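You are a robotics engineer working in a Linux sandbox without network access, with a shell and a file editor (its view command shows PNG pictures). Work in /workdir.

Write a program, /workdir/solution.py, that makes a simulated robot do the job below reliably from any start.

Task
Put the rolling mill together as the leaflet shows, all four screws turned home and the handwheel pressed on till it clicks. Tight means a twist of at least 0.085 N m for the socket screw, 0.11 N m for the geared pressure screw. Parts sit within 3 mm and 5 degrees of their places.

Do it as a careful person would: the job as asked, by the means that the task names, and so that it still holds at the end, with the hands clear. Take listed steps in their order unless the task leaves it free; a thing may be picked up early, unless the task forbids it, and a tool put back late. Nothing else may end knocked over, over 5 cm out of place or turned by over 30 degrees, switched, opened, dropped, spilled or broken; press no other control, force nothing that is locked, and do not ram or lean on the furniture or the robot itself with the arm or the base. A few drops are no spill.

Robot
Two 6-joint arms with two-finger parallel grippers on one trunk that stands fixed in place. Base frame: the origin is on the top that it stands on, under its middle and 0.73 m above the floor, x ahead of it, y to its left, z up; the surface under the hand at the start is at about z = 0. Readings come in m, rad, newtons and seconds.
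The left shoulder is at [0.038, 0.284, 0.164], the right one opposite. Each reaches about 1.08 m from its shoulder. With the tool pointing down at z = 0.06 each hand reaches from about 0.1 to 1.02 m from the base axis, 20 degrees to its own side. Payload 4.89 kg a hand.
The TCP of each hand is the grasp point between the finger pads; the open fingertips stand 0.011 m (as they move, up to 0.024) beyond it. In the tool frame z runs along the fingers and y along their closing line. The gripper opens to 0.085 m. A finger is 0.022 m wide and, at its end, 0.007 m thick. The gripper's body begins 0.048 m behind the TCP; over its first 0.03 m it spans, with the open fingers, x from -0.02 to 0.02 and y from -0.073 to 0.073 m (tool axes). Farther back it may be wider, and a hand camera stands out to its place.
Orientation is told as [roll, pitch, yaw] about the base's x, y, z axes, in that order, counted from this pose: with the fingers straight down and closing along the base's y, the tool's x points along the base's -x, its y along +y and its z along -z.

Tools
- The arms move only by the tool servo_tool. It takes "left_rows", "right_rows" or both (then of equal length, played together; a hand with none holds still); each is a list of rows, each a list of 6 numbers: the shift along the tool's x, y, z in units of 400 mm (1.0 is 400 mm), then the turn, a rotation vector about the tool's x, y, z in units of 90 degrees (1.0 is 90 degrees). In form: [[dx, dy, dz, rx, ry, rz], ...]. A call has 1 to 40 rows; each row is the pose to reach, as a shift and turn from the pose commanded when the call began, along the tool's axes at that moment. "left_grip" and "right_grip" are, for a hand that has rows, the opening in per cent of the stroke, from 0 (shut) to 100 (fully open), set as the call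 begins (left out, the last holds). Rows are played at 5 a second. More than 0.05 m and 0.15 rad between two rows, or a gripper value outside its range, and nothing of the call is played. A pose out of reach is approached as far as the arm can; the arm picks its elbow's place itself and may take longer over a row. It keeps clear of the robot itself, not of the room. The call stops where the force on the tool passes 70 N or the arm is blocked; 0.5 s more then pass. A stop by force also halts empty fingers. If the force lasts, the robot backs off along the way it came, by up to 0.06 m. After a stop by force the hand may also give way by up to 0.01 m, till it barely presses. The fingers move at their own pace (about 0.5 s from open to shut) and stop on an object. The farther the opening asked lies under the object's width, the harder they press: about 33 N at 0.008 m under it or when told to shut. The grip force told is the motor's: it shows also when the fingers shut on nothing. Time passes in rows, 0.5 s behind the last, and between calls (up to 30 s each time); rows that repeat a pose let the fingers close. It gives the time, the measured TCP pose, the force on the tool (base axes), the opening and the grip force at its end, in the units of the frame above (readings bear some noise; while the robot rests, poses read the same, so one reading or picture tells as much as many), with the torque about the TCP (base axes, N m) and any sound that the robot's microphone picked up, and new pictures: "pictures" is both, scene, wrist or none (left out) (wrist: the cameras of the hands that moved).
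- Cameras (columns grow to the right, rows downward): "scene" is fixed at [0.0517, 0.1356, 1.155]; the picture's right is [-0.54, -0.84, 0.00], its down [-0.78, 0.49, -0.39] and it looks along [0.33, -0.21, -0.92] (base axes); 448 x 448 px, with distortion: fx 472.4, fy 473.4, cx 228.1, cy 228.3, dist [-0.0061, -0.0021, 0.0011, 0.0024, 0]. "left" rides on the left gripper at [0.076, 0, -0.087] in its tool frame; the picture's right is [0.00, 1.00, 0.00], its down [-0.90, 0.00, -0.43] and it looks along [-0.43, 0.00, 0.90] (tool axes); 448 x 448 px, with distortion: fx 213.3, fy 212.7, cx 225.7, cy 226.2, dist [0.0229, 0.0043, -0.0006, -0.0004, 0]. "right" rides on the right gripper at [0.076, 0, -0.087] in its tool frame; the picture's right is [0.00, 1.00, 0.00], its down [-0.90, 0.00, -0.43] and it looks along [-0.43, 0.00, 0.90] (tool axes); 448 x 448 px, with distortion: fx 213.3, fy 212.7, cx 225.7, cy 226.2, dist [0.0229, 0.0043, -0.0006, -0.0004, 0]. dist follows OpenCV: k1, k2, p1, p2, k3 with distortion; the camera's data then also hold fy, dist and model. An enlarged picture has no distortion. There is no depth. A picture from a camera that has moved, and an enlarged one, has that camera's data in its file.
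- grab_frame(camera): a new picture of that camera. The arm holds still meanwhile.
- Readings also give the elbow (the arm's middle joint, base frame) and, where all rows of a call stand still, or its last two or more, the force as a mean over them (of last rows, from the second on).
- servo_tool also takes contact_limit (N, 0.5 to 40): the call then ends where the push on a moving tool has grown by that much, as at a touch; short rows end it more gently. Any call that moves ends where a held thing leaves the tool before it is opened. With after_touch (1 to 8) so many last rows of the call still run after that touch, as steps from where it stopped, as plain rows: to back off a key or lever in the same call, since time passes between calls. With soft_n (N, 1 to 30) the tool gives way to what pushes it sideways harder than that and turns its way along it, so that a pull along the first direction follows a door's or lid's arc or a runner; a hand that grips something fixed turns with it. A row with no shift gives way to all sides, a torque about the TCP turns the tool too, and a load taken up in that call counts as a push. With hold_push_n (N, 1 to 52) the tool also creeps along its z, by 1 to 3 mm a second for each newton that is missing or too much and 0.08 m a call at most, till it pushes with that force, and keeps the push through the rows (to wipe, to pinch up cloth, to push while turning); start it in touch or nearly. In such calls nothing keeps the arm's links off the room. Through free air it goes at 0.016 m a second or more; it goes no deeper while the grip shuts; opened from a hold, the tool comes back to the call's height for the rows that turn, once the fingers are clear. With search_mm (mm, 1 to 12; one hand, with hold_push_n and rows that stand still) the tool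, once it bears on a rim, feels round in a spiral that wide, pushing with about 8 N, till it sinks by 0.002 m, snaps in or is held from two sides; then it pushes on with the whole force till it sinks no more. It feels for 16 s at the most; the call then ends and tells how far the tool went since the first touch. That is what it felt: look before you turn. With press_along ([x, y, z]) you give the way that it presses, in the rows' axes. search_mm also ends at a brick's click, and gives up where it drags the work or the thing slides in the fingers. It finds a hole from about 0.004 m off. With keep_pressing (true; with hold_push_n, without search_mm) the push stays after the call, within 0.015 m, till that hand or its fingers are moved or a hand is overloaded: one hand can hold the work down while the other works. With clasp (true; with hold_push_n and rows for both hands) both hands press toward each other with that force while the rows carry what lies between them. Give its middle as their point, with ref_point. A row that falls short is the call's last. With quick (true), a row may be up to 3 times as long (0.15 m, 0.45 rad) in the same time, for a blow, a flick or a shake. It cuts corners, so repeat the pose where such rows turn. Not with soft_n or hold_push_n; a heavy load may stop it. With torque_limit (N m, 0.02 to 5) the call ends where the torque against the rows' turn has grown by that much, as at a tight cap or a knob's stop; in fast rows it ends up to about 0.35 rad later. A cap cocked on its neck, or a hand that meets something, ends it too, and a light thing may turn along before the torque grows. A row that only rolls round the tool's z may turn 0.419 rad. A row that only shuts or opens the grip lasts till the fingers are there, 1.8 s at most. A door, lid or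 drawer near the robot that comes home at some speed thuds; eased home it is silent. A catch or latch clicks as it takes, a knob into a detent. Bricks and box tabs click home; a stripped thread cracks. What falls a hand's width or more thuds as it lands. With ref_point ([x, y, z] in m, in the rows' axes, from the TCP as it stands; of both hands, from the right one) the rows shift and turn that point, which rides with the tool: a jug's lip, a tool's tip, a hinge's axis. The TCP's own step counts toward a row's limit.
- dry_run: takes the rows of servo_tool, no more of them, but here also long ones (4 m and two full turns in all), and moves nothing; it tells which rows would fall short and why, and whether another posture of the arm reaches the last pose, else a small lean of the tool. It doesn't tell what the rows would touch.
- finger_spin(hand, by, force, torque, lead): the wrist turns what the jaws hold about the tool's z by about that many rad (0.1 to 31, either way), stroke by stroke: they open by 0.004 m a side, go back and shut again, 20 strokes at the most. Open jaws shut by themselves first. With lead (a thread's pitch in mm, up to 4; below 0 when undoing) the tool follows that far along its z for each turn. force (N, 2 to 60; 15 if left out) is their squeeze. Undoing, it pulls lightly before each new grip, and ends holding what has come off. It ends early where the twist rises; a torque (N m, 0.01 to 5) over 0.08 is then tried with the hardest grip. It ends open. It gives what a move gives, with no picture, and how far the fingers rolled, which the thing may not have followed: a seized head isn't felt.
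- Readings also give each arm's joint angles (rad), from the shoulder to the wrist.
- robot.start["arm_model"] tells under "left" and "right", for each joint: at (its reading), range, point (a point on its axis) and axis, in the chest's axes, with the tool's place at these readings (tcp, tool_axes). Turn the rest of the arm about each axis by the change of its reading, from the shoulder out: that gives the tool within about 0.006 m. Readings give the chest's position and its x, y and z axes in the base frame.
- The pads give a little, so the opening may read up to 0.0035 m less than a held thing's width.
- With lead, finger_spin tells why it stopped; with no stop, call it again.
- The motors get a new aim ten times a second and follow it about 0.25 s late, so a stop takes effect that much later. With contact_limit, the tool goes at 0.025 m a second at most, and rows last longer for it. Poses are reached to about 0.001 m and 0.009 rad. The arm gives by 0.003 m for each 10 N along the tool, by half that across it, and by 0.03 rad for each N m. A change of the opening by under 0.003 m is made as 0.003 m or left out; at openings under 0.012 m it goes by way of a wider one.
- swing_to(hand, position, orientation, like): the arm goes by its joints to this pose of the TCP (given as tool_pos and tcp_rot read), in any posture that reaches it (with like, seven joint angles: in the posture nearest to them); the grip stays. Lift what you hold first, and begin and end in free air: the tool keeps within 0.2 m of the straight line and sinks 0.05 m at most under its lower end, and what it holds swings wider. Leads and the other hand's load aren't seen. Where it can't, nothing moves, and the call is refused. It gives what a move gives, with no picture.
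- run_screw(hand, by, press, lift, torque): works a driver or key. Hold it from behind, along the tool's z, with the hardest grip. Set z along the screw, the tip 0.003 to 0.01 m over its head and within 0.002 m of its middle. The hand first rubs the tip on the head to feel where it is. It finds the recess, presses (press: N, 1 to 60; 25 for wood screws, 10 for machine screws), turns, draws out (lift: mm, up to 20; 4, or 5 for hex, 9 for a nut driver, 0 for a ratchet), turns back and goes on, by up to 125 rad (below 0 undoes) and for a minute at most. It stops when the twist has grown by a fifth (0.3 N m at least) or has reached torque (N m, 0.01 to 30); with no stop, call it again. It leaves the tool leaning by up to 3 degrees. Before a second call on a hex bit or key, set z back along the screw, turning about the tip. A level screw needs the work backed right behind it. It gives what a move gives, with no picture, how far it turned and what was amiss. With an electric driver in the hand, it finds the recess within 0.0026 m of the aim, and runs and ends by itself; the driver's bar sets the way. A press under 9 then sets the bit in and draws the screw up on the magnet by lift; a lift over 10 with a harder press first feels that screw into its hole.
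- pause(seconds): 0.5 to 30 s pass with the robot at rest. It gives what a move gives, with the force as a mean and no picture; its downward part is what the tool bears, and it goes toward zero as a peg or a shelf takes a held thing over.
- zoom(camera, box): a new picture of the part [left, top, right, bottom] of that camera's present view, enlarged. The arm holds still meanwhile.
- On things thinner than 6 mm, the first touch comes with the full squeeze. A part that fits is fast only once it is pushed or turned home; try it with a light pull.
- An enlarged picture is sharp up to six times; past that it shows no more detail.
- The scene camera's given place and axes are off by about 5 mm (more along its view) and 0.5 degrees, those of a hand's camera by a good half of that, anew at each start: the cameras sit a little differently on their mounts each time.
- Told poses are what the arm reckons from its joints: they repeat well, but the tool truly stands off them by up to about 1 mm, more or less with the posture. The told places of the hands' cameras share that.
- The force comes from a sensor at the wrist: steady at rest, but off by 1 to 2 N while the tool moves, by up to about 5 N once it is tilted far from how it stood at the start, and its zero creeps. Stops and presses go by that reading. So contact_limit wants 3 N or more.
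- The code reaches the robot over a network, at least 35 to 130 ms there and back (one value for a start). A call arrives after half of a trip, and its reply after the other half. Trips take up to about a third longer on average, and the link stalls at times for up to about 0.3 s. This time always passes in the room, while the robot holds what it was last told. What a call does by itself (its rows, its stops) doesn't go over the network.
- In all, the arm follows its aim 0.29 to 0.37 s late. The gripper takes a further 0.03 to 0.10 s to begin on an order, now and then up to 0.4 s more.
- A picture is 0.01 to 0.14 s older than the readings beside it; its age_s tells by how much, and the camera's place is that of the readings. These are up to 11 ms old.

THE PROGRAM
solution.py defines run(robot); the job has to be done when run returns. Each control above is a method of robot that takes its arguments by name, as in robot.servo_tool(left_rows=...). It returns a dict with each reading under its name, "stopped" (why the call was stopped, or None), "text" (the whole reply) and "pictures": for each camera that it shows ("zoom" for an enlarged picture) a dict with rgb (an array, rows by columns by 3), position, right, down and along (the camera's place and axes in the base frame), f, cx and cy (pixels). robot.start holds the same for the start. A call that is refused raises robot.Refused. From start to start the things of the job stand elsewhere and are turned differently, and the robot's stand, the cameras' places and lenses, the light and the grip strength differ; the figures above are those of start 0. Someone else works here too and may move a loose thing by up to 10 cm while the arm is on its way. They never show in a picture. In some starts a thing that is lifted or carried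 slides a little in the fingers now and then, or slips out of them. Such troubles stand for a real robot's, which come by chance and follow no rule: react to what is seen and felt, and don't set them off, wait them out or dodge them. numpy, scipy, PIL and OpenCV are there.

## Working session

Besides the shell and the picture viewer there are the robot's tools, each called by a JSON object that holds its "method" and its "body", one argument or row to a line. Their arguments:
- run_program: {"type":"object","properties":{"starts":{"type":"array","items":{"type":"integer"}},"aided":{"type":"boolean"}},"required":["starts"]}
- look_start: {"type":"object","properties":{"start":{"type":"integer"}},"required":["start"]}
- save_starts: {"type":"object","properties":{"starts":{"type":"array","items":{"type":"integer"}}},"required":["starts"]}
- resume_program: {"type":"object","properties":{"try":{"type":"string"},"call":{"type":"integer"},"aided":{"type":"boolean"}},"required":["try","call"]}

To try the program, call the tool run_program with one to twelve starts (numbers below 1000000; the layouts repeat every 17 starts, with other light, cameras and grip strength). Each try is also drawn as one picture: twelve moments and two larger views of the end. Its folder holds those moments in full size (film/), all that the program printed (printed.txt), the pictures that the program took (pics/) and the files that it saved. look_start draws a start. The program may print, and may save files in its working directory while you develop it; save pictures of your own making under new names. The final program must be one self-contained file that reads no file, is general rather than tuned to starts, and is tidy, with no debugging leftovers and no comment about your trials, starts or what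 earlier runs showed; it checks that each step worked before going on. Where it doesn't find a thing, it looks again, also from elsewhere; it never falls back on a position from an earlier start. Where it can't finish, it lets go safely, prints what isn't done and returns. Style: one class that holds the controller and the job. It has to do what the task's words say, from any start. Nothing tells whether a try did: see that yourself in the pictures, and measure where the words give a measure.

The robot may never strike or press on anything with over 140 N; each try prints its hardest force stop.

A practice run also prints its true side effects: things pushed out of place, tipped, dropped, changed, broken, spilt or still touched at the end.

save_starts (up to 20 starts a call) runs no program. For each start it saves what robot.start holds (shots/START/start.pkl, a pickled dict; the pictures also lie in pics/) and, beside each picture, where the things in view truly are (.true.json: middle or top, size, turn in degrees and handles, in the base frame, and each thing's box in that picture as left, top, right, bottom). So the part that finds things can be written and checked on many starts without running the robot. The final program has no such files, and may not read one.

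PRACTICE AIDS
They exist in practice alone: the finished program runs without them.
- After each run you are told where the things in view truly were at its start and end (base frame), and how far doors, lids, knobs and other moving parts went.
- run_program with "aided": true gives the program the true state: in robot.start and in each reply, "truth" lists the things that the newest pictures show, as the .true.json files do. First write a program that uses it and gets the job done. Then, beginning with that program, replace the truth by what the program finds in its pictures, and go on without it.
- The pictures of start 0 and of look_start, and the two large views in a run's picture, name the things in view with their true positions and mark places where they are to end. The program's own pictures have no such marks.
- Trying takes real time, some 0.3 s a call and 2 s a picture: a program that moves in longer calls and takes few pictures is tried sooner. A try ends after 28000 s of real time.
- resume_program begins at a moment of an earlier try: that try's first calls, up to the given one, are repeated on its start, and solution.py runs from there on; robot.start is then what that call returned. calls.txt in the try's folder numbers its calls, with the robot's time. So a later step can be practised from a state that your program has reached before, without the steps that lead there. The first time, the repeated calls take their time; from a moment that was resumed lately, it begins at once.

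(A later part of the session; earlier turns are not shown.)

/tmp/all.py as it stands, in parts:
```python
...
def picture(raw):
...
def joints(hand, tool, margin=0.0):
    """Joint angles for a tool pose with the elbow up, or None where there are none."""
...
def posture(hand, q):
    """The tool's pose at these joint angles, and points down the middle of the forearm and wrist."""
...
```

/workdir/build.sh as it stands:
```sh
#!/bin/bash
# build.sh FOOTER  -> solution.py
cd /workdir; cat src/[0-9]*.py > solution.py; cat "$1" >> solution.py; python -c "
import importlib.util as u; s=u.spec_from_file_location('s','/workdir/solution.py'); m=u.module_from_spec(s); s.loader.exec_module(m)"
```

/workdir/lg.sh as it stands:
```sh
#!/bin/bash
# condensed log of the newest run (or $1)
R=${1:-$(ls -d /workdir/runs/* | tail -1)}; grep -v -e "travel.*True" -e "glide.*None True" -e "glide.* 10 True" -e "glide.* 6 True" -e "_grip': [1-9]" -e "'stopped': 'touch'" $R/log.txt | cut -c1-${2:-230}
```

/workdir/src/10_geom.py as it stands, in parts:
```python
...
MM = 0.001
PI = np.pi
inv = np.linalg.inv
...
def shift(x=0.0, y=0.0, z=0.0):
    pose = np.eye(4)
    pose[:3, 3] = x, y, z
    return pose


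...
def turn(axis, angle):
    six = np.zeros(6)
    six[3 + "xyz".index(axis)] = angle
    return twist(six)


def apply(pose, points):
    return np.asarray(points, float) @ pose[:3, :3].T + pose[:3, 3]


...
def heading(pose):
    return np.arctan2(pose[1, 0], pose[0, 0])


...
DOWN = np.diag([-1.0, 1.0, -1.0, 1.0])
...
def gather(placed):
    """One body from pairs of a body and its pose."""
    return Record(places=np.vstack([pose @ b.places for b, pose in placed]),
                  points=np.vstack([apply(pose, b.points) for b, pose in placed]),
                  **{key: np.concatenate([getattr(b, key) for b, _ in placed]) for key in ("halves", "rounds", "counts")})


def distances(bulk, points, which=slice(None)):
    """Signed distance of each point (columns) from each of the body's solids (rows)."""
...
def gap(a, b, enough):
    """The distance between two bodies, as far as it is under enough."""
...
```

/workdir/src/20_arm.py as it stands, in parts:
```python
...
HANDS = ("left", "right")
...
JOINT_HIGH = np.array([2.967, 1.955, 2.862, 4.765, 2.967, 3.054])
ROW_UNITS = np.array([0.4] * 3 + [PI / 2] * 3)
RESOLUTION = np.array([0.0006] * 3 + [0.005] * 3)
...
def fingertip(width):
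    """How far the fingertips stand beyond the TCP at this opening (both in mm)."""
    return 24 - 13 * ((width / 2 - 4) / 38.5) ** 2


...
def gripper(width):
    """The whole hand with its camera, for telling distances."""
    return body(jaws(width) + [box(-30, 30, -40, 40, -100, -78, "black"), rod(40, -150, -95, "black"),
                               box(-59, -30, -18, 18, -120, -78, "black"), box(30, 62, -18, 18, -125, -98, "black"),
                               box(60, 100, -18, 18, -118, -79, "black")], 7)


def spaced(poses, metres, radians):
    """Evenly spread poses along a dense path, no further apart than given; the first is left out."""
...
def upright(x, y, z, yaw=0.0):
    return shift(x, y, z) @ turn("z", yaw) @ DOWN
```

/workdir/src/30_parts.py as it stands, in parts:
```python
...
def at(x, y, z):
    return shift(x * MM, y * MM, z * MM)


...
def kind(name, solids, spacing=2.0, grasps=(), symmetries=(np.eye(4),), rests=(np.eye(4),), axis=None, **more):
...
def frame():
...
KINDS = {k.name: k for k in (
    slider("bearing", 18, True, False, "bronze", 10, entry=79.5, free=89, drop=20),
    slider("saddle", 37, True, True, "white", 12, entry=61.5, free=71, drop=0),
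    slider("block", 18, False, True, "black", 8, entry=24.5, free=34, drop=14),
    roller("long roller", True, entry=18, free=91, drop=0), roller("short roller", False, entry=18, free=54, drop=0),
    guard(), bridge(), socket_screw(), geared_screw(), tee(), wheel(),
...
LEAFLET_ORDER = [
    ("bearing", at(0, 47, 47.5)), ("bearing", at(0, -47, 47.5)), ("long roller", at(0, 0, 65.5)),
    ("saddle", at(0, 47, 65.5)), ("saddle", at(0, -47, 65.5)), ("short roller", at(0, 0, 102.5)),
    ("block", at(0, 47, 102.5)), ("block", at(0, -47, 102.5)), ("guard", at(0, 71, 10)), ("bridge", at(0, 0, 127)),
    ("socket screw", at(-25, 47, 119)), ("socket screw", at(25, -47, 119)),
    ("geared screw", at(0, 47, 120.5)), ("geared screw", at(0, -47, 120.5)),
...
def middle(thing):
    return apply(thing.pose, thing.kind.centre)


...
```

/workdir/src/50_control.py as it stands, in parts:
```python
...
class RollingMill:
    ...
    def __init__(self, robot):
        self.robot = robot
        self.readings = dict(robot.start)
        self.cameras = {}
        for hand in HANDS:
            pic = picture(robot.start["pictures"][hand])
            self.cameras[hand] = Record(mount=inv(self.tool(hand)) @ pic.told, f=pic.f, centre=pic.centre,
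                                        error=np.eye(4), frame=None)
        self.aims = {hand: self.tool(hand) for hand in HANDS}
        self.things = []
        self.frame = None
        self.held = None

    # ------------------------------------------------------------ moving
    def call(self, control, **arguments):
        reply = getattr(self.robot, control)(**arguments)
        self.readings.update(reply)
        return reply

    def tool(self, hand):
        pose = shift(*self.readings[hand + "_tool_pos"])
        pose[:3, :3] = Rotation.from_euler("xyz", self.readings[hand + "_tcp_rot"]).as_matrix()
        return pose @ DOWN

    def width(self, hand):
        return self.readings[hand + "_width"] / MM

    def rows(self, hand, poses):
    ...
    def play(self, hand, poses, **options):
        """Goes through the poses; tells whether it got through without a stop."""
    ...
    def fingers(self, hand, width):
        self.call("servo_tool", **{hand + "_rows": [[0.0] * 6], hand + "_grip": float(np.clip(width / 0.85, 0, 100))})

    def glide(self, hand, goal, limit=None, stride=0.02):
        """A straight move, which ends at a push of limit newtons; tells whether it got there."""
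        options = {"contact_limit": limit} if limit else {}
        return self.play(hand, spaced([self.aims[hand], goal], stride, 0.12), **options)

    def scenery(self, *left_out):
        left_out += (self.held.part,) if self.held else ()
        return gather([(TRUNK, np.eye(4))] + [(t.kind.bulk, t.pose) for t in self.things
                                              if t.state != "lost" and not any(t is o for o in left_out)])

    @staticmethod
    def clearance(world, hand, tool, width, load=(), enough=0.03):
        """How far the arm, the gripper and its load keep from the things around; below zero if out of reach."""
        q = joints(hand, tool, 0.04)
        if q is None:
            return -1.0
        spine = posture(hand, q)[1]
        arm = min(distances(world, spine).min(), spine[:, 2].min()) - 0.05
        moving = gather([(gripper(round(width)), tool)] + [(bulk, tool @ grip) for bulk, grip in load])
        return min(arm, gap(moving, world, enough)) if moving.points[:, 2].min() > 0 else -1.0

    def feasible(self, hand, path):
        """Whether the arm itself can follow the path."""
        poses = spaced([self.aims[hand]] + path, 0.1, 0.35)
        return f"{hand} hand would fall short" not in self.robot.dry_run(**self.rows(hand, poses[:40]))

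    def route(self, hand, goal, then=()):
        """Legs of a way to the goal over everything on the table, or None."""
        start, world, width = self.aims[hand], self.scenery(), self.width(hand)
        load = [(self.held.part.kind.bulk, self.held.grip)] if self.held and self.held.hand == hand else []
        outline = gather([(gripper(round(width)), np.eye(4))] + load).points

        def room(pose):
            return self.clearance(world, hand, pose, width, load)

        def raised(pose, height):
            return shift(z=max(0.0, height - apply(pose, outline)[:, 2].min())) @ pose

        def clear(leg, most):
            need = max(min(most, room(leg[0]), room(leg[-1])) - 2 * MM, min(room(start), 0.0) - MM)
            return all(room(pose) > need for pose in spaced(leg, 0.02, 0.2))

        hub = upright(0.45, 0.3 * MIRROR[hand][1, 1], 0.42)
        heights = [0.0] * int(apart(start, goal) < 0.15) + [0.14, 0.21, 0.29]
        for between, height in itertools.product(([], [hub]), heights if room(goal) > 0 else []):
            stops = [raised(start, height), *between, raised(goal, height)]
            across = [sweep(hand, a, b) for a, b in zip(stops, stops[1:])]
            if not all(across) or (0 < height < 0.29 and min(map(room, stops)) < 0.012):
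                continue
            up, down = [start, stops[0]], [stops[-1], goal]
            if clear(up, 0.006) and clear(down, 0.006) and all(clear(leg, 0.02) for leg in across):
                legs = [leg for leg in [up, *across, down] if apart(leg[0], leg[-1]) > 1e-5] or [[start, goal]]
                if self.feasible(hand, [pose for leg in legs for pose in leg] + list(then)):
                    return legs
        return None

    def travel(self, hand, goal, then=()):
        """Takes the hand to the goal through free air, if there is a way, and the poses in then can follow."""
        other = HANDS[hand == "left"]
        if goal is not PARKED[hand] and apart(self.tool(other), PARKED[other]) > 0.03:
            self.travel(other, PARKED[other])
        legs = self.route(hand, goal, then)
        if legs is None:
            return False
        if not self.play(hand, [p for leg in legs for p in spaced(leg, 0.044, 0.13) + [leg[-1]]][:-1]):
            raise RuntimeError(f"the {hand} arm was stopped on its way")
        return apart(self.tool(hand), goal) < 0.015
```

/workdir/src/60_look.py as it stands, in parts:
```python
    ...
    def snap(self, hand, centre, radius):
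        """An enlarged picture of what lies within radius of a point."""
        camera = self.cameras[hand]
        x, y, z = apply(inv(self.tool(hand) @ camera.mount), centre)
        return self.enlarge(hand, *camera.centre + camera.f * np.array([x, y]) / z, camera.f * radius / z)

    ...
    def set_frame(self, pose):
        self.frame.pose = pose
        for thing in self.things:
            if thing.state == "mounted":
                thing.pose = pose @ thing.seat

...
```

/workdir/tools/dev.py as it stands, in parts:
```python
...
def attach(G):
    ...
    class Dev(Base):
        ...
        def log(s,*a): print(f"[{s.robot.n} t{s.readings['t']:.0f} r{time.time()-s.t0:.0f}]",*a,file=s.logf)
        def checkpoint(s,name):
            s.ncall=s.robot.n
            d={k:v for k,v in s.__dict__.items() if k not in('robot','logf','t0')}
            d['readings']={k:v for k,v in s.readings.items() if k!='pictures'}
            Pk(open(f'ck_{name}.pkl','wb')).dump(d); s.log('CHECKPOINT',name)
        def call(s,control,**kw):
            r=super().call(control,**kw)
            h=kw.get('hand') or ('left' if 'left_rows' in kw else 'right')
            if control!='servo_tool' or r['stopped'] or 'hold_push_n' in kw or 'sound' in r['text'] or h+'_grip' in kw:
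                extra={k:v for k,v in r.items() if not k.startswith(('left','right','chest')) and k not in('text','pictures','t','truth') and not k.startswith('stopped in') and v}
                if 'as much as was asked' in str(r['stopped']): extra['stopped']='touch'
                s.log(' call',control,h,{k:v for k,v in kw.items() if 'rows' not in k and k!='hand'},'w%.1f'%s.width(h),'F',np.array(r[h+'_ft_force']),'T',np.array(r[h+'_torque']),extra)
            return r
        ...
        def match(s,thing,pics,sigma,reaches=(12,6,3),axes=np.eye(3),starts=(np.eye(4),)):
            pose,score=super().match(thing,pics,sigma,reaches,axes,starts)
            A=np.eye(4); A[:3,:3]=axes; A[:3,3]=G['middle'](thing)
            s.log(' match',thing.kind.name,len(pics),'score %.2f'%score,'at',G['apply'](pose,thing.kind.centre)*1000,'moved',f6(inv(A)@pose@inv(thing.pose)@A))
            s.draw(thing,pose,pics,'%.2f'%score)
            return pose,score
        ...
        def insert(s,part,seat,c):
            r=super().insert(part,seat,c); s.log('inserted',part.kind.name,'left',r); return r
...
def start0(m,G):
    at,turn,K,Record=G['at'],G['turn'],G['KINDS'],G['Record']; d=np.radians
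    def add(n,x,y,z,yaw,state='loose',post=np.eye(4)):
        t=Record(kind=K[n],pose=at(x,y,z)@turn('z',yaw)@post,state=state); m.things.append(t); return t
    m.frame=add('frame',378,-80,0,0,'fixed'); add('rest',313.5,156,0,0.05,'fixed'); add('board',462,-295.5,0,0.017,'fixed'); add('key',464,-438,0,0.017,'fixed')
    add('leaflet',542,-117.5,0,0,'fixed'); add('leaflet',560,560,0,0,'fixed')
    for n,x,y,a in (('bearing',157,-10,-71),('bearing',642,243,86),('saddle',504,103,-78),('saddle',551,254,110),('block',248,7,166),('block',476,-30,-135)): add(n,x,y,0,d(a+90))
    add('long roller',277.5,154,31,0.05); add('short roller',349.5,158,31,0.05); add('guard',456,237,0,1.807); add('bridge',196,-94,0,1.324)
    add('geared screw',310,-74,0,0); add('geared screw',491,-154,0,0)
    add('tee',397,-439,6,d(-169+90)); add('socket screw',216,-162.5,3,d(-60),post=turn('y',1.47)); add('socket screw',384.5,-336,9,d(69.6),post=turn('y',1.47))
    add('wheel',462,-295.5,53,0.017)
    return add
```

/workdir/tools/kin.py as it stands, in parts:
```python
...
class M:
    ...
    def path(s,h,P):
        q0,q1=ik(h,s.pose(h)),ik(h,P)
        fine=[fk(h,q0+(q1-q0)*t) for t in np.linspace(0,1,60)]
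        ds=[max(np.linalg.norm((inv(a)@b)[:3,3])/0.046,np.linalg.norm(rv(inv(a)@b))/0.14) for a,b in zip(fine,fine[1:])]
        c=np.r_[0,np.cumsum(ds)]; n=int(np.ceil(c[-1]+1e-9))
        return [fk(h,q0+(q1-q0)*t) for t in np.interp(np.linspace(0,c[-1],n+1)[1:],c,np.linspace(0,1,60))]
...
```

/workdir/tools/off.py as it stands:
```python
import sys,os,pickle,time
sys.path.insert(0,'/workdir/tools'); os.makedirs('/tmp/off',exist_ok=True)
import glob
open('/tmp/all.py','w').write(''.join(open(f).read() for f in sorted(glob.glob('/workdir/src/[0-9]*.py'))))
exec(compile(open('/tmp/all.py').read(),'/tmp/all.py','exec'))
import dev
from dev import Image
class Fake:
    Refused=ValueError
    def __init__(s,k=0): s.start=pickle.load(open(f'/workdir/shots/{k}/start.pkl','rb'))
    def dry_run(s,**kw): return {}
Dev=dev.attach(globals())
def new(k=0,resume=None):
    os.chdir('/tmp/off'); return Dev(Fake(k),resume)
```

```bash
cd /workdir; ./lg.sh
```

```text
[192 t252 r0] CHECKPOINT 7
[199 t257 r7]  match block 2 score 0.71 at [476.09 -30.21  10.  ] moved [ 0.09 -0.21  1.    0.63 -0.13 -0.27]
[199 t257 r7]  match block 1 score 0.70 at [476.19 -30.31   9.65] moved [ 0.1  -0.1   0.    0.   -0.   -0.14]
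[199 t257 r7] grip block left cost 0.57 open 51 tool z [ 0.  0. -1.] at [476.19 -30.31  33.49]
[203 t263 r13]  call servo_tool left {'left_grip': 0.0} w30.8 F [-0.7  0.   3.1] T [-0.01  0.09  0.01] {}
[207 t268 r22]  match block 1 score 0.73 at [ 377.77 -128.67  160.84] moved [-0.32 -0.52  0.51 -0.02 -0.09 -0.  ]
[208 t268 r23]  match frame 1 score 0.57 at [378.16 -65.39  68.37] moved [ 0.31  0.16  0.22  0.   -0.   -0.03]
[211 t273 r31]  glide 6.8 5 True err [-0.05 -0.43 -0.78 -0.13  0.02 -0.06] F [ 0.6  0.  -0.9]
[212 t274 r33]  glide 7.3 8 True err [-0.35 -0.33  0.32 -0.13  0.02 -0.06] F [ 1.   0.4 -0.6]
[213 t275 r34]  glide 2.7 5 True err [-0.15 -0.03  0.12 -0.13  0.02 -0.06] F [ 0.8 -0.3 -0.5]
[213 t275 r34] inserted block left 9.875186577314627
[216 t279 r39] CHECKPOINT 8
[223 t285 r46]  match guard 2 score 0.77 at [456.76 236.92  58.29] moved [ 0.76 -0.08 -0.71  0.19  0.13  0.16]
[223 t285 r46]  match guard 1 score 0.68 at [456.34 236.77  59.65] moved [-0.42 -0.15  0.    0.   -0.   -0.31]
[223 t285 r46] grip guard left cost 0.07 open 74 tool z [-0.  0. -1.] at [456.34 236.77 116.01]
[227 t292 r52]  call servo_tool left {'left_grip': 0.0} w54.0 F [0.  0.  3.4] T [-0.01  0.09  0.02] {}
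[231 t298 r62]  match guard 1 score 0.64 at [377.47 -10.99 208.53] moved [-1.27 -0.22  0.71 -0.02  0.14 -0.02]
[232 t298 r62]  match frame 1 score 0.51 at [378.23 -65.77  68.07] moved [ 0.38 -0.22 -0.07  0.    0.   -0.01]
[235 t303 r69]  glide 7.6 5 True err [-0.74  0.42 -0.16 -0.3   0.14  0.19] F [ 0.2  0.  -0.6]
[236 t308 r76]  glide 105.2 8 True err [ 0.15 -0.29  0.14 -0.01 -0.26  0.19] F [ 0.7  0.  -0.6]
[237 t309 r79]  glide 4.4 5 False err [-0.16 -0.39 -2.86 -0.01 -0.26  0.19] F [0.6 0.2 0.6]
[237 t309 r79] inserted guard left 1.3692134841999997
[240 t314 r83] CHECKPOINT 9
[242 t315 r85]   dry left hand would fall short: row 6 (row 6: the arm would meet the other arm; short by 0.035 m and 0.209 rad; no clear posture reaches the last pose from here; it does with the tool turned by [-0.506, 0.122, 0.0
[243 t315 r85]   dry left hand would fall short: row 5, 6 (row 5: the arm would meet the other arm; short by 0.028 m and 0.175 rad; no clear posture reaches the last pose from here; it does with the tool turned by [-0.506, 0.122, 
[244 t315 r86]   dry left hand would fall short: row 6, 7, 8 (row 6: the arm would meet the other arm; short by 0.029 m and 0.175 rad; no clear posture reaches the last pose from here; it does with the tool turned by [-0.506, 0.12
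[245 t315 r86]   dry left hand would fall short: row 15 (row 15: the arm would meet the other arm; short by 0.037 m and 0.157 rad; no clear posture reaches the last pose from here; it does with the tool turned by [-0.506, 0.122, 0
[246 t315 r87]   dry left hand would fall short: row 14, 15 (row 14: the arm would meet the other arm; short by 0.028 m and 0.122 rad; no clear posture reaches the last pose from here; it does with the tool turned by [-0.506, 0.12
[247 t315 r88]   dry left hand would fall short: row 15, 16, 17 (row 15: the arm would meet the other arm; short by 0.018 m and 0.087 rad; no clear posture reaches the last pose from here; it does with the tool turned by [-0.506, 
[247 t315 r88]  travel left [ 171.57 -190.97  164.74] False err 
[253 t321 r94]  match bridge 2 score 0.72 at [196.99 -94.55  21.26] moved [ 0.99 -0.55  1.26 -0.07  0.06  0.39]
[253 t321 r94]  match bridge 1 score 0.69 at [196.75 -94.46  20.65] moved [-0.24  0.09  0.    0.   -0.    0.  ]
[253 t321 r94] grip bridge left cost 0.07 open 52 tool z [-0. -0. -1.] at [196.75 -94.46  25.38]
[257 t329 r101]  call servo_tool left {'left_grip': 0.0} w32.0 F [ 0.3 -0.2  0.4] T [0.   0.24 0.05] {}
[261 t335 r109]  match bridge 1 score 0.71 at [378.17 -81.24 171.32] moved [-0.4   0.09 -0.68 -0.02  0.22  0.05]
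[262 t335 r110]  match frame 1 score 0.55 at [378.04 -65.51  68.12] moved [ 0.18  0.04 -0.03  0.   -0.   -0.03]
[265 t339 r116]  glide 7.7 5 True err [-0.64  0.44 -0.31 -0.13 -0.02  0.24] F [ 0.4  0.3 -3.2]
[266 t340 r117]  glide 1.5 8 True err [-0.54  0.44 -0.11 -0.02 -0.02 -0.28] F [ 0.2  0.7 -3.3]
[267 t342 r119]  glide 4.7 5 False err [-0.24  0.04 -2.31 -0.14 -0.02 -0.28] F [ 0.1  0.3 -2.5]
[267 t342 r119] inserted bridge left 0.8123776983630081
[270 t346 r123] CHECKPOINT 10
[276 t355 r134]  travel left [ 240.08 -204.21  125.91] False err 
[295 t380 r163] calib right 5 [-0.79  0.21  1.75  0.24 -0.15 -0.25] frame [376.57 -79.62  -0.72   0.1    0.06  -0.42] [0.61 0.62 0.52 0.58 0.53]
[297 t382 r165]   dry right hand would fall short: row 11 (row 11: the arm would meet the robot's body; short by 0.034 m and 0.401 rad; no clear posture reaches the last pose from here; it does with the tool turned by [-0.227, -0.
[298 t382 r166]   dry right hand would fall short: row 12 (row 12: the arm would meet the robot's body; short by 0.063 m and 0.105 rad; no clear posture reaches the last pose from here; it does with the tool turned by [-0.227, -0.
[299 t382 r166]   dry right hand would fall short: row 14 (row 14: the arm would meet the robot's body; short by 0.068 m and 0.0 rad; no clear posture reaches the last pose from here; it does with the tool turned by [-0.227, -0.14
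[300 t382 r167]   dry right hand would fall short: row 11 (row 11: the arm would meet the robot's body; short by 0.042 m and 0.227 rad; no clear posture reaches the last pose from here; it does with the tool turned by [-0.227, -0.
[301 t382 r167]   dry right hand would fall short: row 12 (row 12: the arm would meet the robot's body; short by 0.06 m and 0.07 rad; no clear posture reaches the last pose from here; it does with the tool turned by [-0.227, -0.14
[302 t382 r167]   dry right hand would fall short: row 13 (row 13: the arm would meet the robot's body; short by 0.069 m and 0.0 rad; no clear posture reaches the last pose from here; it does with the tool turned by [-0.227, -0.14
[302 t382 r167]  travel right [ 153.48 -254.21  165.91] False err 
[309 t392 r177]  match socket screw 2 score 0.56 at [ 222.5  -172.62    4.06] moved [ 0.02  1.1  -0.1  -1.12 -0.44 -0.42]
[309 t392 r177]  match socket screw 1 score 0.63 at [ 222.25 -172.17    3.41] moved [-0.24  0.45  0.   -0.    0.   -0.18]
[309 t392 r177] grip socket screw right cost 4.41 open 30 tool z [-0.08  0.14 -0.99] at [ 231.69 -188.91   26.43]
[313 t399 r184]  call servo_tool right {'right_grip': 0.0} w9.6 F [ 0.8  0.2 -0.5] T [-0.07  0.09  0.05] {}
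[318 t406 r198]  match socket screw 1 score 0.55 at [350.77 -32.71 165.83] moved [-0.85  1.28  0.79 -0.01  3.6  -0.04]
[319 t406 r199]  match frame 1 score 0.35 at [377.03 -65.78  66.61] moved [ 0.28 -1.05 -0.2   0.   -0.    0.01]
[322 t411 r206]  glide 7.4 5 True err [ 0.52 -0.   -0.37  0.08 -0.21  0.22] F [ 3.5 -2.8  3.5]
[323 t412 r208]  glide 8.6 8 True err [ 0.27  0.39 -0.17 -0.04 -0.21  0.15] F [ 3.1 -1.1  4.1]
[324 t413 r211]  glide 3.3 5 False err [ 1.24  1.4  -0.73 -0.27 -0.15  0.16] F [0.2 0.2 3.6]
[324 t413 r211] inserted socket screw left 5.3520424921832594
[327 t418 r215]  call servo_tool right {} w18.4 F [ 3.5 -2.2  3. ] T [ 0.28 -0.2  -0.4 ] {'stopped': 'stopped in row 3 (right hand): the arm was blocked (forearm on something outside); the commanded pose is now the measured one', 
[327 t418 r215]  glide 60.0 None False err [ 3.94  6.17 14.46  0.11 -0.46 -0.04] F [ 3.5 -2.2  3. ]
[327 t418 r215] CHECKPOINT 11
```

```bash
cd /workdir
ls runs/012_start0/film | tail -4; python - <<'E'
exec(open('/workdir/tools/off.py').read())
m=new(0,'/workdir/runs/012_start0/ck_11.pkl')
import dev
d=m.__dict__; 
ck=pickle.Unpickler(open('/workdir/runs/012_start0/ck_11.pkl','rb')); 
class U(pickle.Unpickler):
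    def persistent_load(s,k): return KINDS[k]
r=U(open('/workdir/runs/012_start0/ck_11.pkl','rb')).load()['readings']; m.readings.update(r)
T=m.tool('right'); q=joints('right',T); print(T[:3,3],T[:3,2],T[:3,0],q,r['right_joint angles'],r['right_elbow'])
sp=posture('right',q)[1]; print((sp*1000).round())
for t in m.things:
    D=distances(gather([(t.kind.bulk,t.pose)]),sp).min(0)
    if D.min()<0.12: print(t.kind.name,(D*1000).round())
E
```

```text
08_242s.png
09_299s.png
10_353s.png
11_418s.png
[0.43 0.01 0.19] [-0.82 -0.46 -0.32] [-0.28 -0.16  0.95] [0.59 0.98 0.68 0.43 1.49 0.03] [0.595, 0.986, 0.0, 0.682, 0.426, 1.492, 0.026] [0.3499, -0.216, 0.399]
[[ 353. -222.  399.]
 [ 399. -190.  394.]
 [ 446. -159.  388.]
 [ 492. -128.  383.]
 [ 538.  -97.  377.]
 [ 584.  -65.  372.]
 [ 630.  -34.  366.]
 [ 676.   -3.  361.]
 [ 688.  -20.  361.]
 [ 639.   53.  361.]
 [ 601.  108.  361.]
 [ 595.  104.  384.]
 [ 628.  126.  266.]
 [ 649.  138.  274.]
 [ 587.  103.  250.]
 [ 546.   80.  234.]]
leaflet [359. 316. 274. 231. 189. 151. 118.  97.  96. 109. 131. 153.  62.  58.  83. 111.]
```

View /workdir/runs/012_start0/film.png

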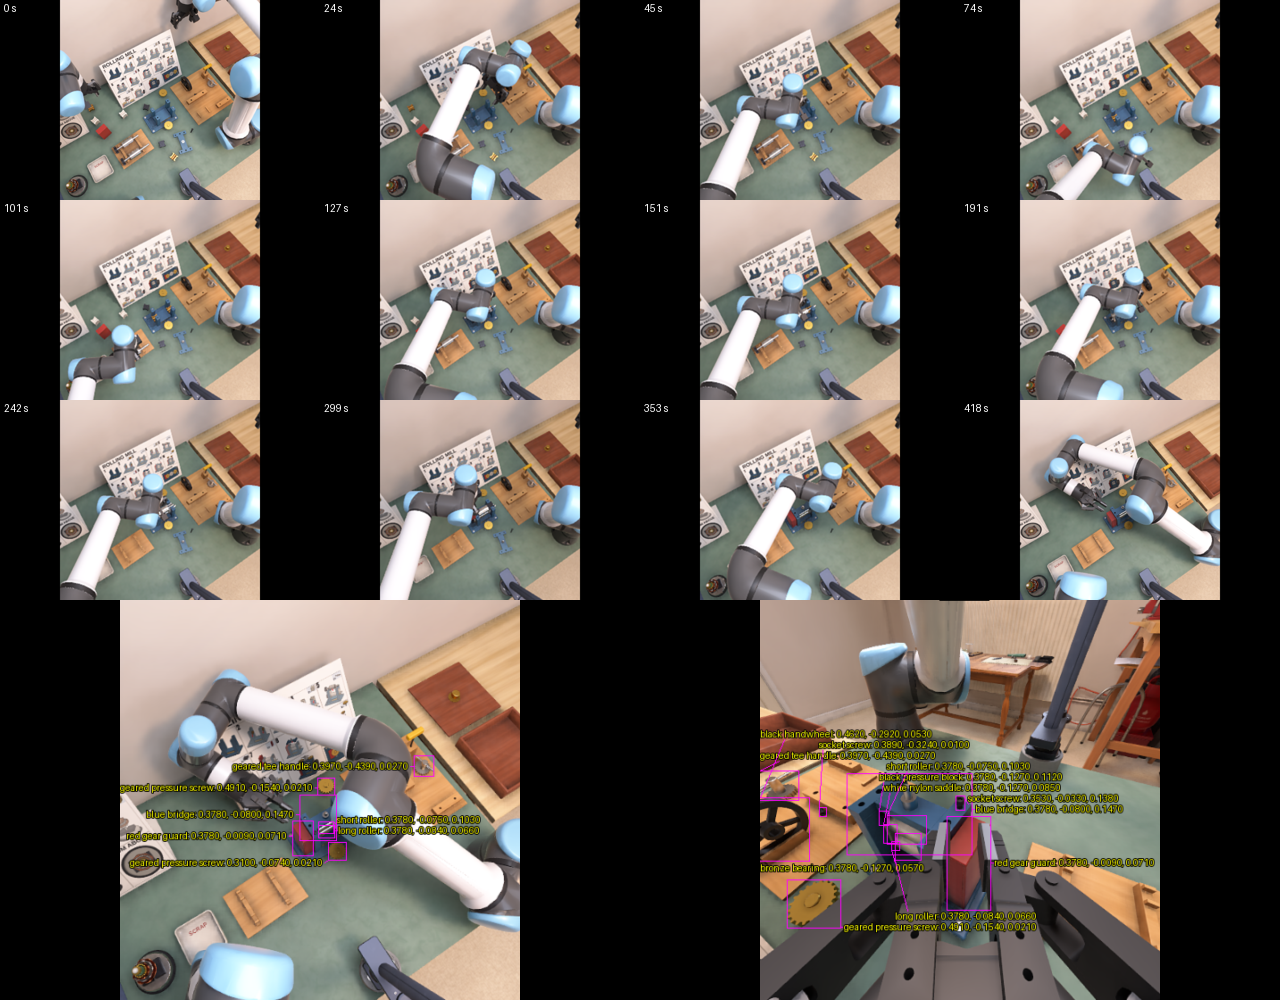

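```bash
cd /workdir; python - <<'E'
exec(open('/workdir/tools/off.py').read())
def topl(pic,xy,z):
    d=pic.pose[:3,:3]@np.r_[(np.array(xy)-pic.centre)/pic.f,1]; c=pic.pose[:3,3]; return c+d*(z-c[2])/d[2]
L=pickle.load(open('/workdir/runs/007_start0/log.pkl','rb'))
p=picture(L[33]['pic'])
for c in (5,25,425,440):
    col=p.rgb[200:300,c].astype(float); g=col[:,1]-col[:,0]; r=200+np.flatnonzero(g>5).max(); print(c,r,topl(p,(c,r+.5),0)*1000)
E
python - <<'E'
import os; os.chdir('/workdir')
s=open('src/50_control.py').read()
s=s.replace('''    @staticmethod
    def clearance(world, hand''','''    def clearance(self, world, hand''')
s=s.replace('''        arm = min(distances(world, spine).min(), spine[:, 2].min()) - 0.05
        moving = gather([(gripper(round(width)), tool)] + [(bulk, tool @ grip) for bulk, grip in load])
        return min(arm, gap(moving, world, enough)) if moving.points[:, 2].min() > 0 else -1.0
''','''        arm = min(distances(world, spine).min(), spine[:, 2].min(), self.wall - spine[:, 0].max()) - ARM_RADIUS
        hand_alone = apply(tool, gripper(round(width)).points)
        if hand_alone[:, 2].min() < self.frame.pose[2, 3] - MM:
            return -1.0
        moving = gather([(gripper(round(width)), tool)] + [(bulk, tool @ grip) for bulk, grip in load])
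        return min(arm, self.wall - moving.points[:, 0].max(), gap(moving, world, enough))
''')
a=s.index("    def feasible"); b=s.index("    def route")
s=s[:a]+'''    def shortfall(self, hand, path):
        """Why the arm itself could not follow the path, or None."""
        poses = spaced([self.aims[hand]] + path, 0.1, 0.35)
        return self.robot.dry_run(**self.rows(hand, poses[:40])).get(f"{hand} hand would fall short")

'''+s[b:]
s=s.replace('''                if self.feasible(hand, [pose for leg in legs for pose in leg] + list(then)):
                    return legs
''','''                trouble = self.shortfall(hand, [pose for leg in legs for pose in leg] + list(then))
                if not trouble:
                    return legs
                if "no clear posture" in trouble:
                    break
''')
s=s.replace("        self.frame = None\n","        self.frame = None\n        self.wall = np.inf\n")
open('src/50_control.py','w').write(s)
s=open('src/20_arm.py').read()
s=s.replace("ROW_UNITS =","ARM_RADIUS = 0.06\nROW_UNITS =")
open('src/20_arm.py','w').write(s)
s=open('tools/dev.py').read()
a=s.index("        def feasible"); b=s.index("        def travel")
s=s[:a]+'''        def shortfall(s,hand,path):
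            r=super().shortfall(hand,path)
            if r: s.log('  dry',hand,str(r)[:130])
            return r
'''+s[b:]
s=s.replace("    m.frame=add('frame'","    m.wall=0.73; m.frame=add('frame'")
open('tools/dev.py','w').write(s)
E
cat > foot/a.py <<'E'


def run(robot):
    import sys, traceback
    sys.path.insert(0, '/workdir/tools')
    import dev
    m = dev.attach(globals())(robot, '/workdir/runs/012_start0/ck_11.pkl')
    m.wall = 0.73; m.barred = {h: [] for h in HANDS}
    h = 'right'; m.aims[h] = m.tool(h)
    try:
        m.glide(h, shift(z=0.03) @ m.tool(h) @ shift(z=0.01), 10)
        m.wall = 0.76
        m.travel(h, upright(0.36, -0.03, 0.3, 0))
        m.wall = 0.73
        part = [t for t in m.things if t.kind.name == 'socket screw' and t.state == 'mounted'][0]
        seat = LEAFLET_ORDER[10][1]
        m.fingers(h, 20)
        m.set_frame(m.cameras[h].frame)
        def tool_at(height, yaw=0.0):
            return m.frame.pose @ seat @ at(0, 0, height + 21.2 + fingertip(10)) @ turn('z', yaw) @ DOWN
        def height():
            m.travel(h, tool_at(70))
            part.pose = m.frame.pose @ seat @ at(0, 0, 4)
            pic = m.snap(h, middle(part), 0.025)
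            pose, score = m.match(part, [pic], [0.0005, 0.0005, 0.004, 0.03, 0.03, 0], (24, 12, 6, 3), starts=[at(0, 0, k) for k in (-4, 0, 4)])
            up = (inv(m.frame.pose @ seat) @ pose)[2, 3] / MM
            m.log('HEIGHT', up); return up
        up = height()
        for k in range(4):
            m.glide(h, tool_at(up + 8), 6); m.glide(h, tool_at(up), 4, 0.002)
            z0 = m.tool(h)[2, 3]
            r = m.call('finger_spin', hand=h, by=20, force=15, torque=0.15, lead=1.0)
            m.aims[h] = m.tool(h)
            m.log('went', (z0 - m.tool(h)[2, 3]) / MM, [l for l in r['text'].split('\n') if not l.startswith(('left_', 'right_', 'chest'))])
            m.glide(h, shift(z=0.02) @ m.tool(h), 10)
            up = height()
            if up < 0.7 and k: break
        m.checkpoint('a')
    except Exception:
        traceback.print_exc(file=m.logf); print('failed')
E
./build.sh foot/a.py
```

```text
5 246 [ 702.83 -495.53    0.  ]
25 263 [ 736.95 -472.28    0.  ]
425 270 [749.48 288.54   0.  ]
440 270 [749.4  317.31   0.  ]
```

{"method": "resume_program", "body": {
  "try": "012_start0",
  "call": 327
}}

```text
start 0: the program ran to its end; ended at 570 s after 21 calls; force stops 0; side effects: none; picture: runs/013_start0/film.png
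truly, at the start (base frame, m): bronze bearing middle [0.157, -0.01, 0.009], turned -71.0 degrees; bronze bearing middle [0.642, 0.243, 0.009], turned 86.0 degrees; white nylon saddle middle [0.504, 0.103, 0.019], turned -78.0 degrees; white nylon saddle middle [0.551, 0.254, 0.019], turned 110.0 degrees; black pressure block middle [0.248, 0.007, 0.009], turned 166.0 degrees; black pressure block middle [0.476, -0.03, 0.009], turned -135.0 degrees; long roller middle [0.278, 0.149, 0.031], turned -177.0 degrees; short roller middle [0.349, 0.164, 0.031], turned -177.0 degrees; red gear guard middle [0.456, 0.237, 0.059], turned 13.0 degrees; blue bridge middle [0.197, -0.094, 0.02], turned 166.0 degrees; geared tee handle middle [0.397, -0.439, 0.027], turned -169.0 degrees; socket screw middle [0.224, -0.173, 0.004], turned -175.0 degrees; geared pressure screw middle [0.31, -0.074, 0.021], turned -76.0 degrees; geared pressure screw middle [0.491, -0.154, 0.021], turned 51.0 degrees; black handwheel middle [0.462, -0.292, 0.053], turned 1.0 degrees; yellow hex key middle [0.464, -0.438, 0.064], turned -89.0 degrees
truly, at the end (base frame, m): bronze bearing middle [0.378, -0.127, 0.057], turned -90.0 degrees; bronze bearing middle [0.378, -0.032, 0.057], turned 90.0 degrees; white nylon saddle middle [0.378, -0.127, 0.085], turned -90.0 degrees; white nylon saddle middle [0.378, -0.033, 0.085], turned 90.0 degrees; black pressure block middle [0.378, -0.033, 0.112], turned 90.0 degrees; black pressure block middle [0.378, -0.127, 0.112], turned -90.0 degrees; long roller middle [0.378, -0.084, 0.066], turned -180.0 degrees; short roller middle [0.378, -0.075, 0.103], turned -180.0 degrees; red gear guard middle [0.378, -0.009, 0.071], turned -90.0 degrees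; blue bridge middle [0.378, -0.08, 0.147], turned -90.0 degrees; geared tee handle middle [0.397, -0.439, 0.027], turned -169.0 degrees; socket screw middle [0.389, -0.324, 0.01], turned -174.0 degrees; socket screw middle [0.353, -0.033, 0.133], turned -164.0 degrees; geared pressure screw middle [0.31, -0.074, 0.021], turned -76.0 degrees; geared pressure screw middle [0.491, -0.154, 0.021], turned 51.0 degrees; black handwheel middle [0.462, -0.292, 0.053], turned 1.0 degrees
```

```bash
cd /workdir; ./lg.sh "" 420
```

```text
[334 t425 r9]  match socket screw 1 score 0.52 at [352.55 -32.66 136.58] moved [ 0.34  0.    1.2  -0.31  1.12  0.  ]
[334 t425 r9] HEIGHT 5.202810214730638
[336 t430 r15]  glide 8.0 4 True err [-0.2  -0.08 -0.12 -0.13  0.11  0.21] F [0.7 0.6 0.6]
[337 t489 r103]  call finger_spin right {'by': 20, 'force': 15, 'torque': 0.15, 'lead': 1.0} w15.6 F [ 0.6 -0.3  0.4] T [-0.01  0.06  0.02] {'hardest press of base, trunk or arm so far': '46 N', 'stops so far': 1, 'fingers rolled': 17.628, 'strokes': 7}
[337 t489 r103] went 3.699999999999981 ['t: 489.1', 'hardest press of base, trunk or arm so far: 46 N', 'stops so far: 1', 'fingers rolled: 17.628', 'strokes: 7']
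[341 t494 r110]  match socket screw 1 score 0.55 at [352.64 -32.68 133.84] moved [ 0.42 -0.02 -1.55 -0.25  1.07 -0.  ]
[341 t494 r110] HEIGHT 2.456288175458912
[343 t499 r115]  glide 8.8 4 True err [ 0.3   0.31 -0.26 -0.02 -0.23 -0.02] F [1.1 0.8 0.6]
[344 t566 r231]  call finger_spin right {'by': 20, 'force': 15, 'torque': 0.15, 'lead': 1.0} w15.6 F [ 1.1 -0.4  1. ] T [0.02 0.11 0.02] {'hardest press of base, trunk or arm so far': '46 N', 'stops so far': 1, 'fingers rolled': 16.528, 'strokes': 8}
[344 t566 r231] went 3.299999999999997 ['t: 566.5', 'hardest press of base, trunk or arm so far: 46 N', 'stops so far: 1', 'fingers rolled: 16.528', 'strokes: 8']
[348 t570 r238]  match socket screw 1 score 0.54 at [352.43 -32.5  131.72] moved [ 0.21  0.16 -3.66 -0.57  0.62 -0.  ]
[348 t570 r238] HEIGHT 0.34060646622668944
[348 t570 r238] CHECKPOINT a
```

```bash
cd /workdir
cat > foot/a.py <<'E'


def run(robot):
    import sys, traceback
    sys.path.insert(0, '/workdir/tools')
    import dev
    m = dev.attach(globals())(robot, '/workdir/runs/013_start0/ck_a.pkl')
    h = 'right'
    try:
        part = [t for t in m.things if t.kind.name == 'socket screw' and t.state == 'mounted'][0]
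        seat = LEAFLET_ORDER[10][1]
        def tool_at(height, yaw=0.0):
            return m.frame.pose @ seat @ at(0, 0, height + 21.2 + fingertip(10)) @ turn('z', yaw) @ DOWN
        def height():
            m.travel(h, tool_at(70))
            part.pose = m.frame.pose @ seat @ at(0, 0, 4)
            pic = m.snap(h, middle(part), 0.025)
            pose, score = m.match(part, [pic], [0.0005, 0.0005, 0.004, 0.03, 0.03, 0], (24, 12, 6, 3), starts=[at(0, 0, k) for k in (-4, 0, 4)])
            up = (inv(m.frame.pose @ seat) @ pose)[2, 3] / MM
            m.log('HEIGHT', up); return up
        up = 0.3
        m.glide(h, tool_at(up + 8), 6); m.glide(h, tool_at(up), 4, 0.002)
        r = m.call('finger_spin', hand=h, by=10, force=15, torque=0.15, lead=1.0)
        m.aims[h] = m.tool(h)
        m.log([l for l in r['text'].split('\n') if not l.startswith(('left_', 'right_', 'chest'))])
        m.log('q6', m.readings[h + '_joint angles'][-1])
        m.glide(h, shift(z=0.02) @ m.tool(h), 10)
        up = height()
        m.glide(h, tool_at(up + 8), 6); m.glide(h, tool_at(up), 4, 0.002)
        m.call('pause', seconds=0.5)
        m.fingers(h, 0)
        for k in range(12):
            m.play(h, [m.aims[h] @ turn('z', 0.03 if k < 6 else 0.1)] * 3)
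            m.log('yaw %.3f' % heading(m.tool(h)), 'T', np.array(m.readings[h + '_torque']) * 100, 'F', np.array(m.readings[h + '_ft_force']))
        m.fingers(h, 18)
        m.call('pause', seconds=0.5)
        m.glide(h, shift(z=0.02) @ m.tool(h), 10)
        up = height()
        m.checkpoint('a')
    except Exception:
        traceback.print_exc(file=m.logf); print('failed')
E
./build.sh foot/a.py
```

```text
(no output)
```

{"method": "resume_program", "body": {
  "try": "013_start0",
  "call": 348
}}

```text
start 0: the program ran to its end; ended at 630 s after 29 calls; force stops 0; side effects: none; picture: runs/014_start0/film.png
truly, at the start (base frame, m): bronze bearing middle [0.157, -0.01, 0.009], turned -71.0 degrees; bronze bearing middle [0.642, 0.243, 0.009], turned 86.0 degrees; white nylon saddle middle [0.504, 0.103, 0.019], turned -78.0 degrees; white nylon saddle middle [0.551, 0.254, 0.019], turned 110.0 degrees; black pressure block middle [0.248, 0.007, 0.009], turned 166.0 degrees; black pressure block middle [0.476, -0.03, 0.009], turned -135.0 degrees; long roller middle [0.278, 0.149, 0.031], turned -177.0 degrees; short roller middle [0.349, 0.164, 0.031], turned -177.0 degrees; red gear guard middle [0.456, 0.237, 0.059], turned 13.0 degrees; blue bridge middle [0.197, -0.094, 0.02], turned 166.0 degrees; geared tee handle middle [0.397, -0.439, 0.027], turned -169.0 degrees; socket screw middle [0.224, -0.173, 0.004], turned -175.0 degrees; geared pressure screw middle [0.31, -0.074, 0.021], turned -76.0 degrees; geared pressure screw middle [0.491, -0.154, 0.021], turned 51.0 degrees; black handwheel middle [0.462, -0.292, 0.053], turned 1.0 degrees; yellow hex key middle [0.464, -0.438, 0.064], turned -89.0 degrees
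truly, at the end (base frame, m): bronze bearing middle [0.378, -0.127, 0.057], turned -90.0 degrees; bronze bearing middle [0.378, -0.032, 0.057], turned 90.0 degrees; white nylon saddle middle [0.378, -0.127, 0.085], turned -90.0 degrees; white nylon saddle middle [0.378, -0.033, 0.085], turned 90.0 degrees; black pressure block middle [0.378, -0.033, 0.112], turned 90.0 degrees; black pressure block middle [0.378, -0.127, 0.112], turned -90.0 degrees; long roller middle [0.378, -0.084, 0.066], turned -180.0 degrees; short roller middle [0.378, -0.075, 0.103], turned -180.0 degrees; red gear guard middle [0.378, -0.009, 0.071], turned -90.0 degrees; blue bridge middle [0.378, -0.08, 0.147], turned -90.0 degrees; geared tee handle middle [0.397, -0.439, 0.027], turned -169.0 degrees; socket screw middle [0.389, -0.324, 0.01], turned -174.0 degrees; socket screw middle [0.353, -0.033, 0.132], turned 22.0 degrees; geared pressure screw middle [0.31, -0.074, 0.021], turned -76.0 degrees; geared pressure screw middle [0.491, -0.154, 0.021], turned 51.0 degrees; black handwheel middle [0.462, -0.292, 0.053], turned 1.0 degrees
```

```bash
cd /workdir; sed -i "s/not k.startswith('stopped in')/not k.startswith(('stopped in','hardest','stops so'))/" tools/dev.py; ./lg.sh "" 520
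```

```text
[350 t575 r3]  glide 7.6 4 True err [-0.11 -0.19 -0.52  0.21 -0.    0.15] F [ 1.1 -0.2  0.6]
[351 t599 r34]  call finger_spin right {'by': 10, 'force': 15, 'torque': 0.15, 'lead': 1.0} w14.8 F [ 0.5 -0.3 -0.1] T [-0.02  0.04  0.01] {'stopped': 'the twist at the wrist rose to the torque asked for', 'hardest press of base, trunk or arm so far': '46 N', 'stops so far': 1, 'fingers rolled': 2.793, 'strokes': 4}
[351 t599 r34] ['t: 598.6', 'hardest press of base, trunk or arm so far: 46 N', 'stops so far: 1', 'fingers rolled: 2.793', 'strokes: 4', 'stopped: the twist at the wrist rose to the torque asked for']
[351 t599 r34] q6 -0.241
[355 t602 r41]  match socket screw 1 score 0.51 at [352.37 -32.81 130.58] moved [ 0.15 -0.15 -4.8   0.15  1.12  0.  ]
[355 t602 r41] HEIGHT -0.7967902709201807
[357 t607 r45]  glide 7.7 4 True err [-0.11  0.31 -0.42  0.1  -0.18  0.1 ] F [ 1.  -0.1  0.6]
[358 t608 r46]  call pause right {'seconds': 0.5} w14.8 F [1.2 0.3 0.2] T [-0.1   0.16  0.03] {'hardest press of base, trunk or arm so far': '46 N', 'stops so far': 1}
[359 t609 r47]  call servo_tool right {'right_grip': 0.0} w8.8 F [-0.3 -2.2  1.3] T [-0.23 -0.06 -0.02] {'hardest press of base, trunk or arm so far': '46 N', 'stops so far': 1}
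[360 t610 r49] yaw 3.103 T [-10.   3.   1.] F [ 2.7 -2.3  2.2]
[361 t612 r51] yaw 3.076 T [-17.   9.  -1.] F [ 3.1 -1.6  2.9]
[362 t613 r54] yaw 3.050 T [-20.  -7.   4.] F [ 1.3 -1.5  4. ]
[363 t614 r56] yaw 3.016 T [-2.  2.  8.] F [ 2.5 -2.5  2.6]
[364 t616 r60] yaw 2.987 T [-22.  -3.  10.] F [ 2.4 -1.8  3.6]
[365 t617 r62] yaw 2.963 T [-17.   1.  11.] F [ 2.3 -1.8  2.9]
[366 t618 r66] yaw 2.861 T [-2. 14. 13.] F [ 1.5 -0.8  3.6]
[367 t619 r68] yaw 2.762 T [-6.  4. 12.] F [ 0.6 -0.2  3.5]
[368 t621 r71] yaw 2.660 T [-6. 22. 10.] F [ 1.3 -1.2  5.3]
[369 t622 r74] yaw 2.557 T [-12.  11.  12.] F [-0.3 -1.   6.4]
[370 t623 r76] yaw 2.461 T [-20.   6.   7.] F [0.1 0.  3.8]
[371 t624 r78] yaw 2.357 T [-14.  -8.   3.] F [-0.2  0.2  4. ]
[373 t627 r83]  call pause right {'seconds': 0.5} w18.8 F [0.7 0.7 0.7] T [-0.15  0.11  0.02] {'hardest press of base, trunk or arm so far': '46 N', 'stops so far': 1}
[377 t630 r88]  match socket screw 1 score 0.52 at [352.47 -32.52 131.56] moved [ 0.26  0.14 -3.83 -0.51  0.62 -0.  ]
[377 t630 r88] HEIGHT 0.17541517943857332
[377 t630 r88] CHECKPOINT a
```

```bash
cd /workdir
cat > foot/a.py <<'E'


def run(robot):
    import sys, traceback
    sys.path.insert(0, '/workdir/tools')
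    import dev
    m = dev.attach(globals())(robot, '/workdir/runs/013_start0/ck_a.pkl')
    h = 'right'
    try:
        seat = LEAFLET_ORDER[10][1]
        def tool_at(height, yaw=0.0):
            return m.frame.pose @ seat @ at(0, 0, height + 20 + fingertip(10)) @ turn('z', yaw) @ DOWN
        def truth():
            r = m.robot.grab_frame(camera=h)
            return [(t['yaw'], t['centre'][2]) for t in r['truth'] if t['name'] == 'socket screw' and t['centre'][2] > 0.1]
        m.fingers(h, 16)
        m.glide(h, tool_at(8, PI / 2), 6); m.glide(h, tool_at(-3, PI / 2), 3, 0.0007)
        touch = (inv(tool_at(0, PI / 2)) @ m.tool(h))[2, 3] / -MM
        m.log('touch at', touch)
        for rnd, up in enumerate((1.3, 1.3, 2.5)):
            m.glide(h, tool_at(touch + up, PI / 2))
            m.call('pause', seconds=1)
            m.fingers(h, 0)
            m.log('grip force', m.readings[h + '_grasp_force'], 'z', (inv(tool_at(touch, PI / 2)) @ m.tool(h))[2, 3] / -MM)
            for a in ([0.4] * 5 + [0.15] * 8 if rnd == 0 else [0.03] * 5 + [0.1] * 6):
                m.play(h, [m.aims[h] @ turn('z', a)] * 4)
                m.log('yaw %.0f' % np.degrees(heading(m.tool(h))), 'T', np.array(m.readings[h + '_torque']) * 100, 'F', np.array(m.readings[h + '_ft_force']), 'w', m.width(h), truth())
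            m.fingers(h, 16)
            m.call('pause', seconds=1); m.log(truth())
    except Exception:
        traceback.print_exc(file=m.logf); print('failed')
E
./build.sh foot/a.py
```

```text
(no output)
```

{"method": "resume_program", "body": {
  "try": "013_start0",
  "call": 348,
  "aided": true
}}

```text
start 0: the program ran to its end; ended at 607 s after 37 calls; force stops 0; side effects: none; picture: runs/015_start0/film.png
truly, at the start (base frame, m): bronze bearing middle [0.157, -0.01, 0.009], turned -71.0 degrees; bronze bearing middle [0.642, 0.243, 0.009], turned 86.0 degrees; white nylon saddle middle [0.504, 0.103, 0.019], turned -78.0 degrees; white nylon saddle middle [0.551, 0.254, 0.019], turned 110.0 degrees; black pressure block middle [0.248, 0.007, 0.009], turned 166.0 degrees; black pressure block middle [0.476, -0.03, 0.009], turned -135.0 degrees; long roller middle [0.278, 0.149, 0.031], turned -177.0 degrees; short roller middle [0.349, 0.164, 0.031], turned -177.0 degrees; red gear guard middle [0.456, 0.237, 0.059], turned 13.0 degrees; blue bridge middle [0.197, -0.094, 0.02], turned 166.0 degrees; geared tee handle middle [0.397, -0.439, 0.027], turned -169.0 degrees; socket screw middle [0.224, -0.173, 0.004], turned -175.0 degrees; geared pressure screw middle [0.31, -0.074, 0.021], turned -76.0 degrees; geared pressure screw middle [0.491, -0.154, 0.021], turned 51.0 degrees; black handwheel middle [0.462, -0.292, 0.053], turned 1.0 degrees; yellow hex key middle [0.464, -0.438, 0.064], turned -89.0 degrees
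truly, at the end (base frame, m): bronze bearing middle [0.378, -0.032, 0.057], turned 90.0 degrees; white nylon saddle middle [0.378, -0.127, 0.085], turned -90.0 degrees; white nylon saddle middle [0.378, -0.033, 0.085], turned 90.0 degrees; black pressure block middle [0.378, -0.033, 0.112], turned 90.0 degrees; black pressure block middle [0.378, -0.127, 0.112], turned -90.0 degrees; long roller middle [0.378, -0.084, 0.066], turned -180.0 degrees; short roller middle [0.378, -0.075, 0.103], turned -180.0 degrees; red gear guard middle [0.378, -0.009, 0.071], turned -90.0 degrees; blue bridge middle [0.378, -0.08, 0.147], turned -90.0 degrees; geared tee handle middle [0.397, -0.439, 0.027], turned -169.0 degrees; socket screw middle [0.389, -0.324, 0.01], turned -174.0 degrees; socket screw middle [0.353, -0.033, 0.132], turned 26.0 degrees; geared pressure screw middle [0.31, -0.074, 0.021], turned -76.0 degrees; geared pressure screw middle [0.491, -0.154, 0.021], turned 51.0 degrees; black handwheel middle [0.462, -0.292, 0.053], turned 1.0 degrees; roller rest middle [0.313, 0.151, 0.016], turned -87.0 degrees
failed
```

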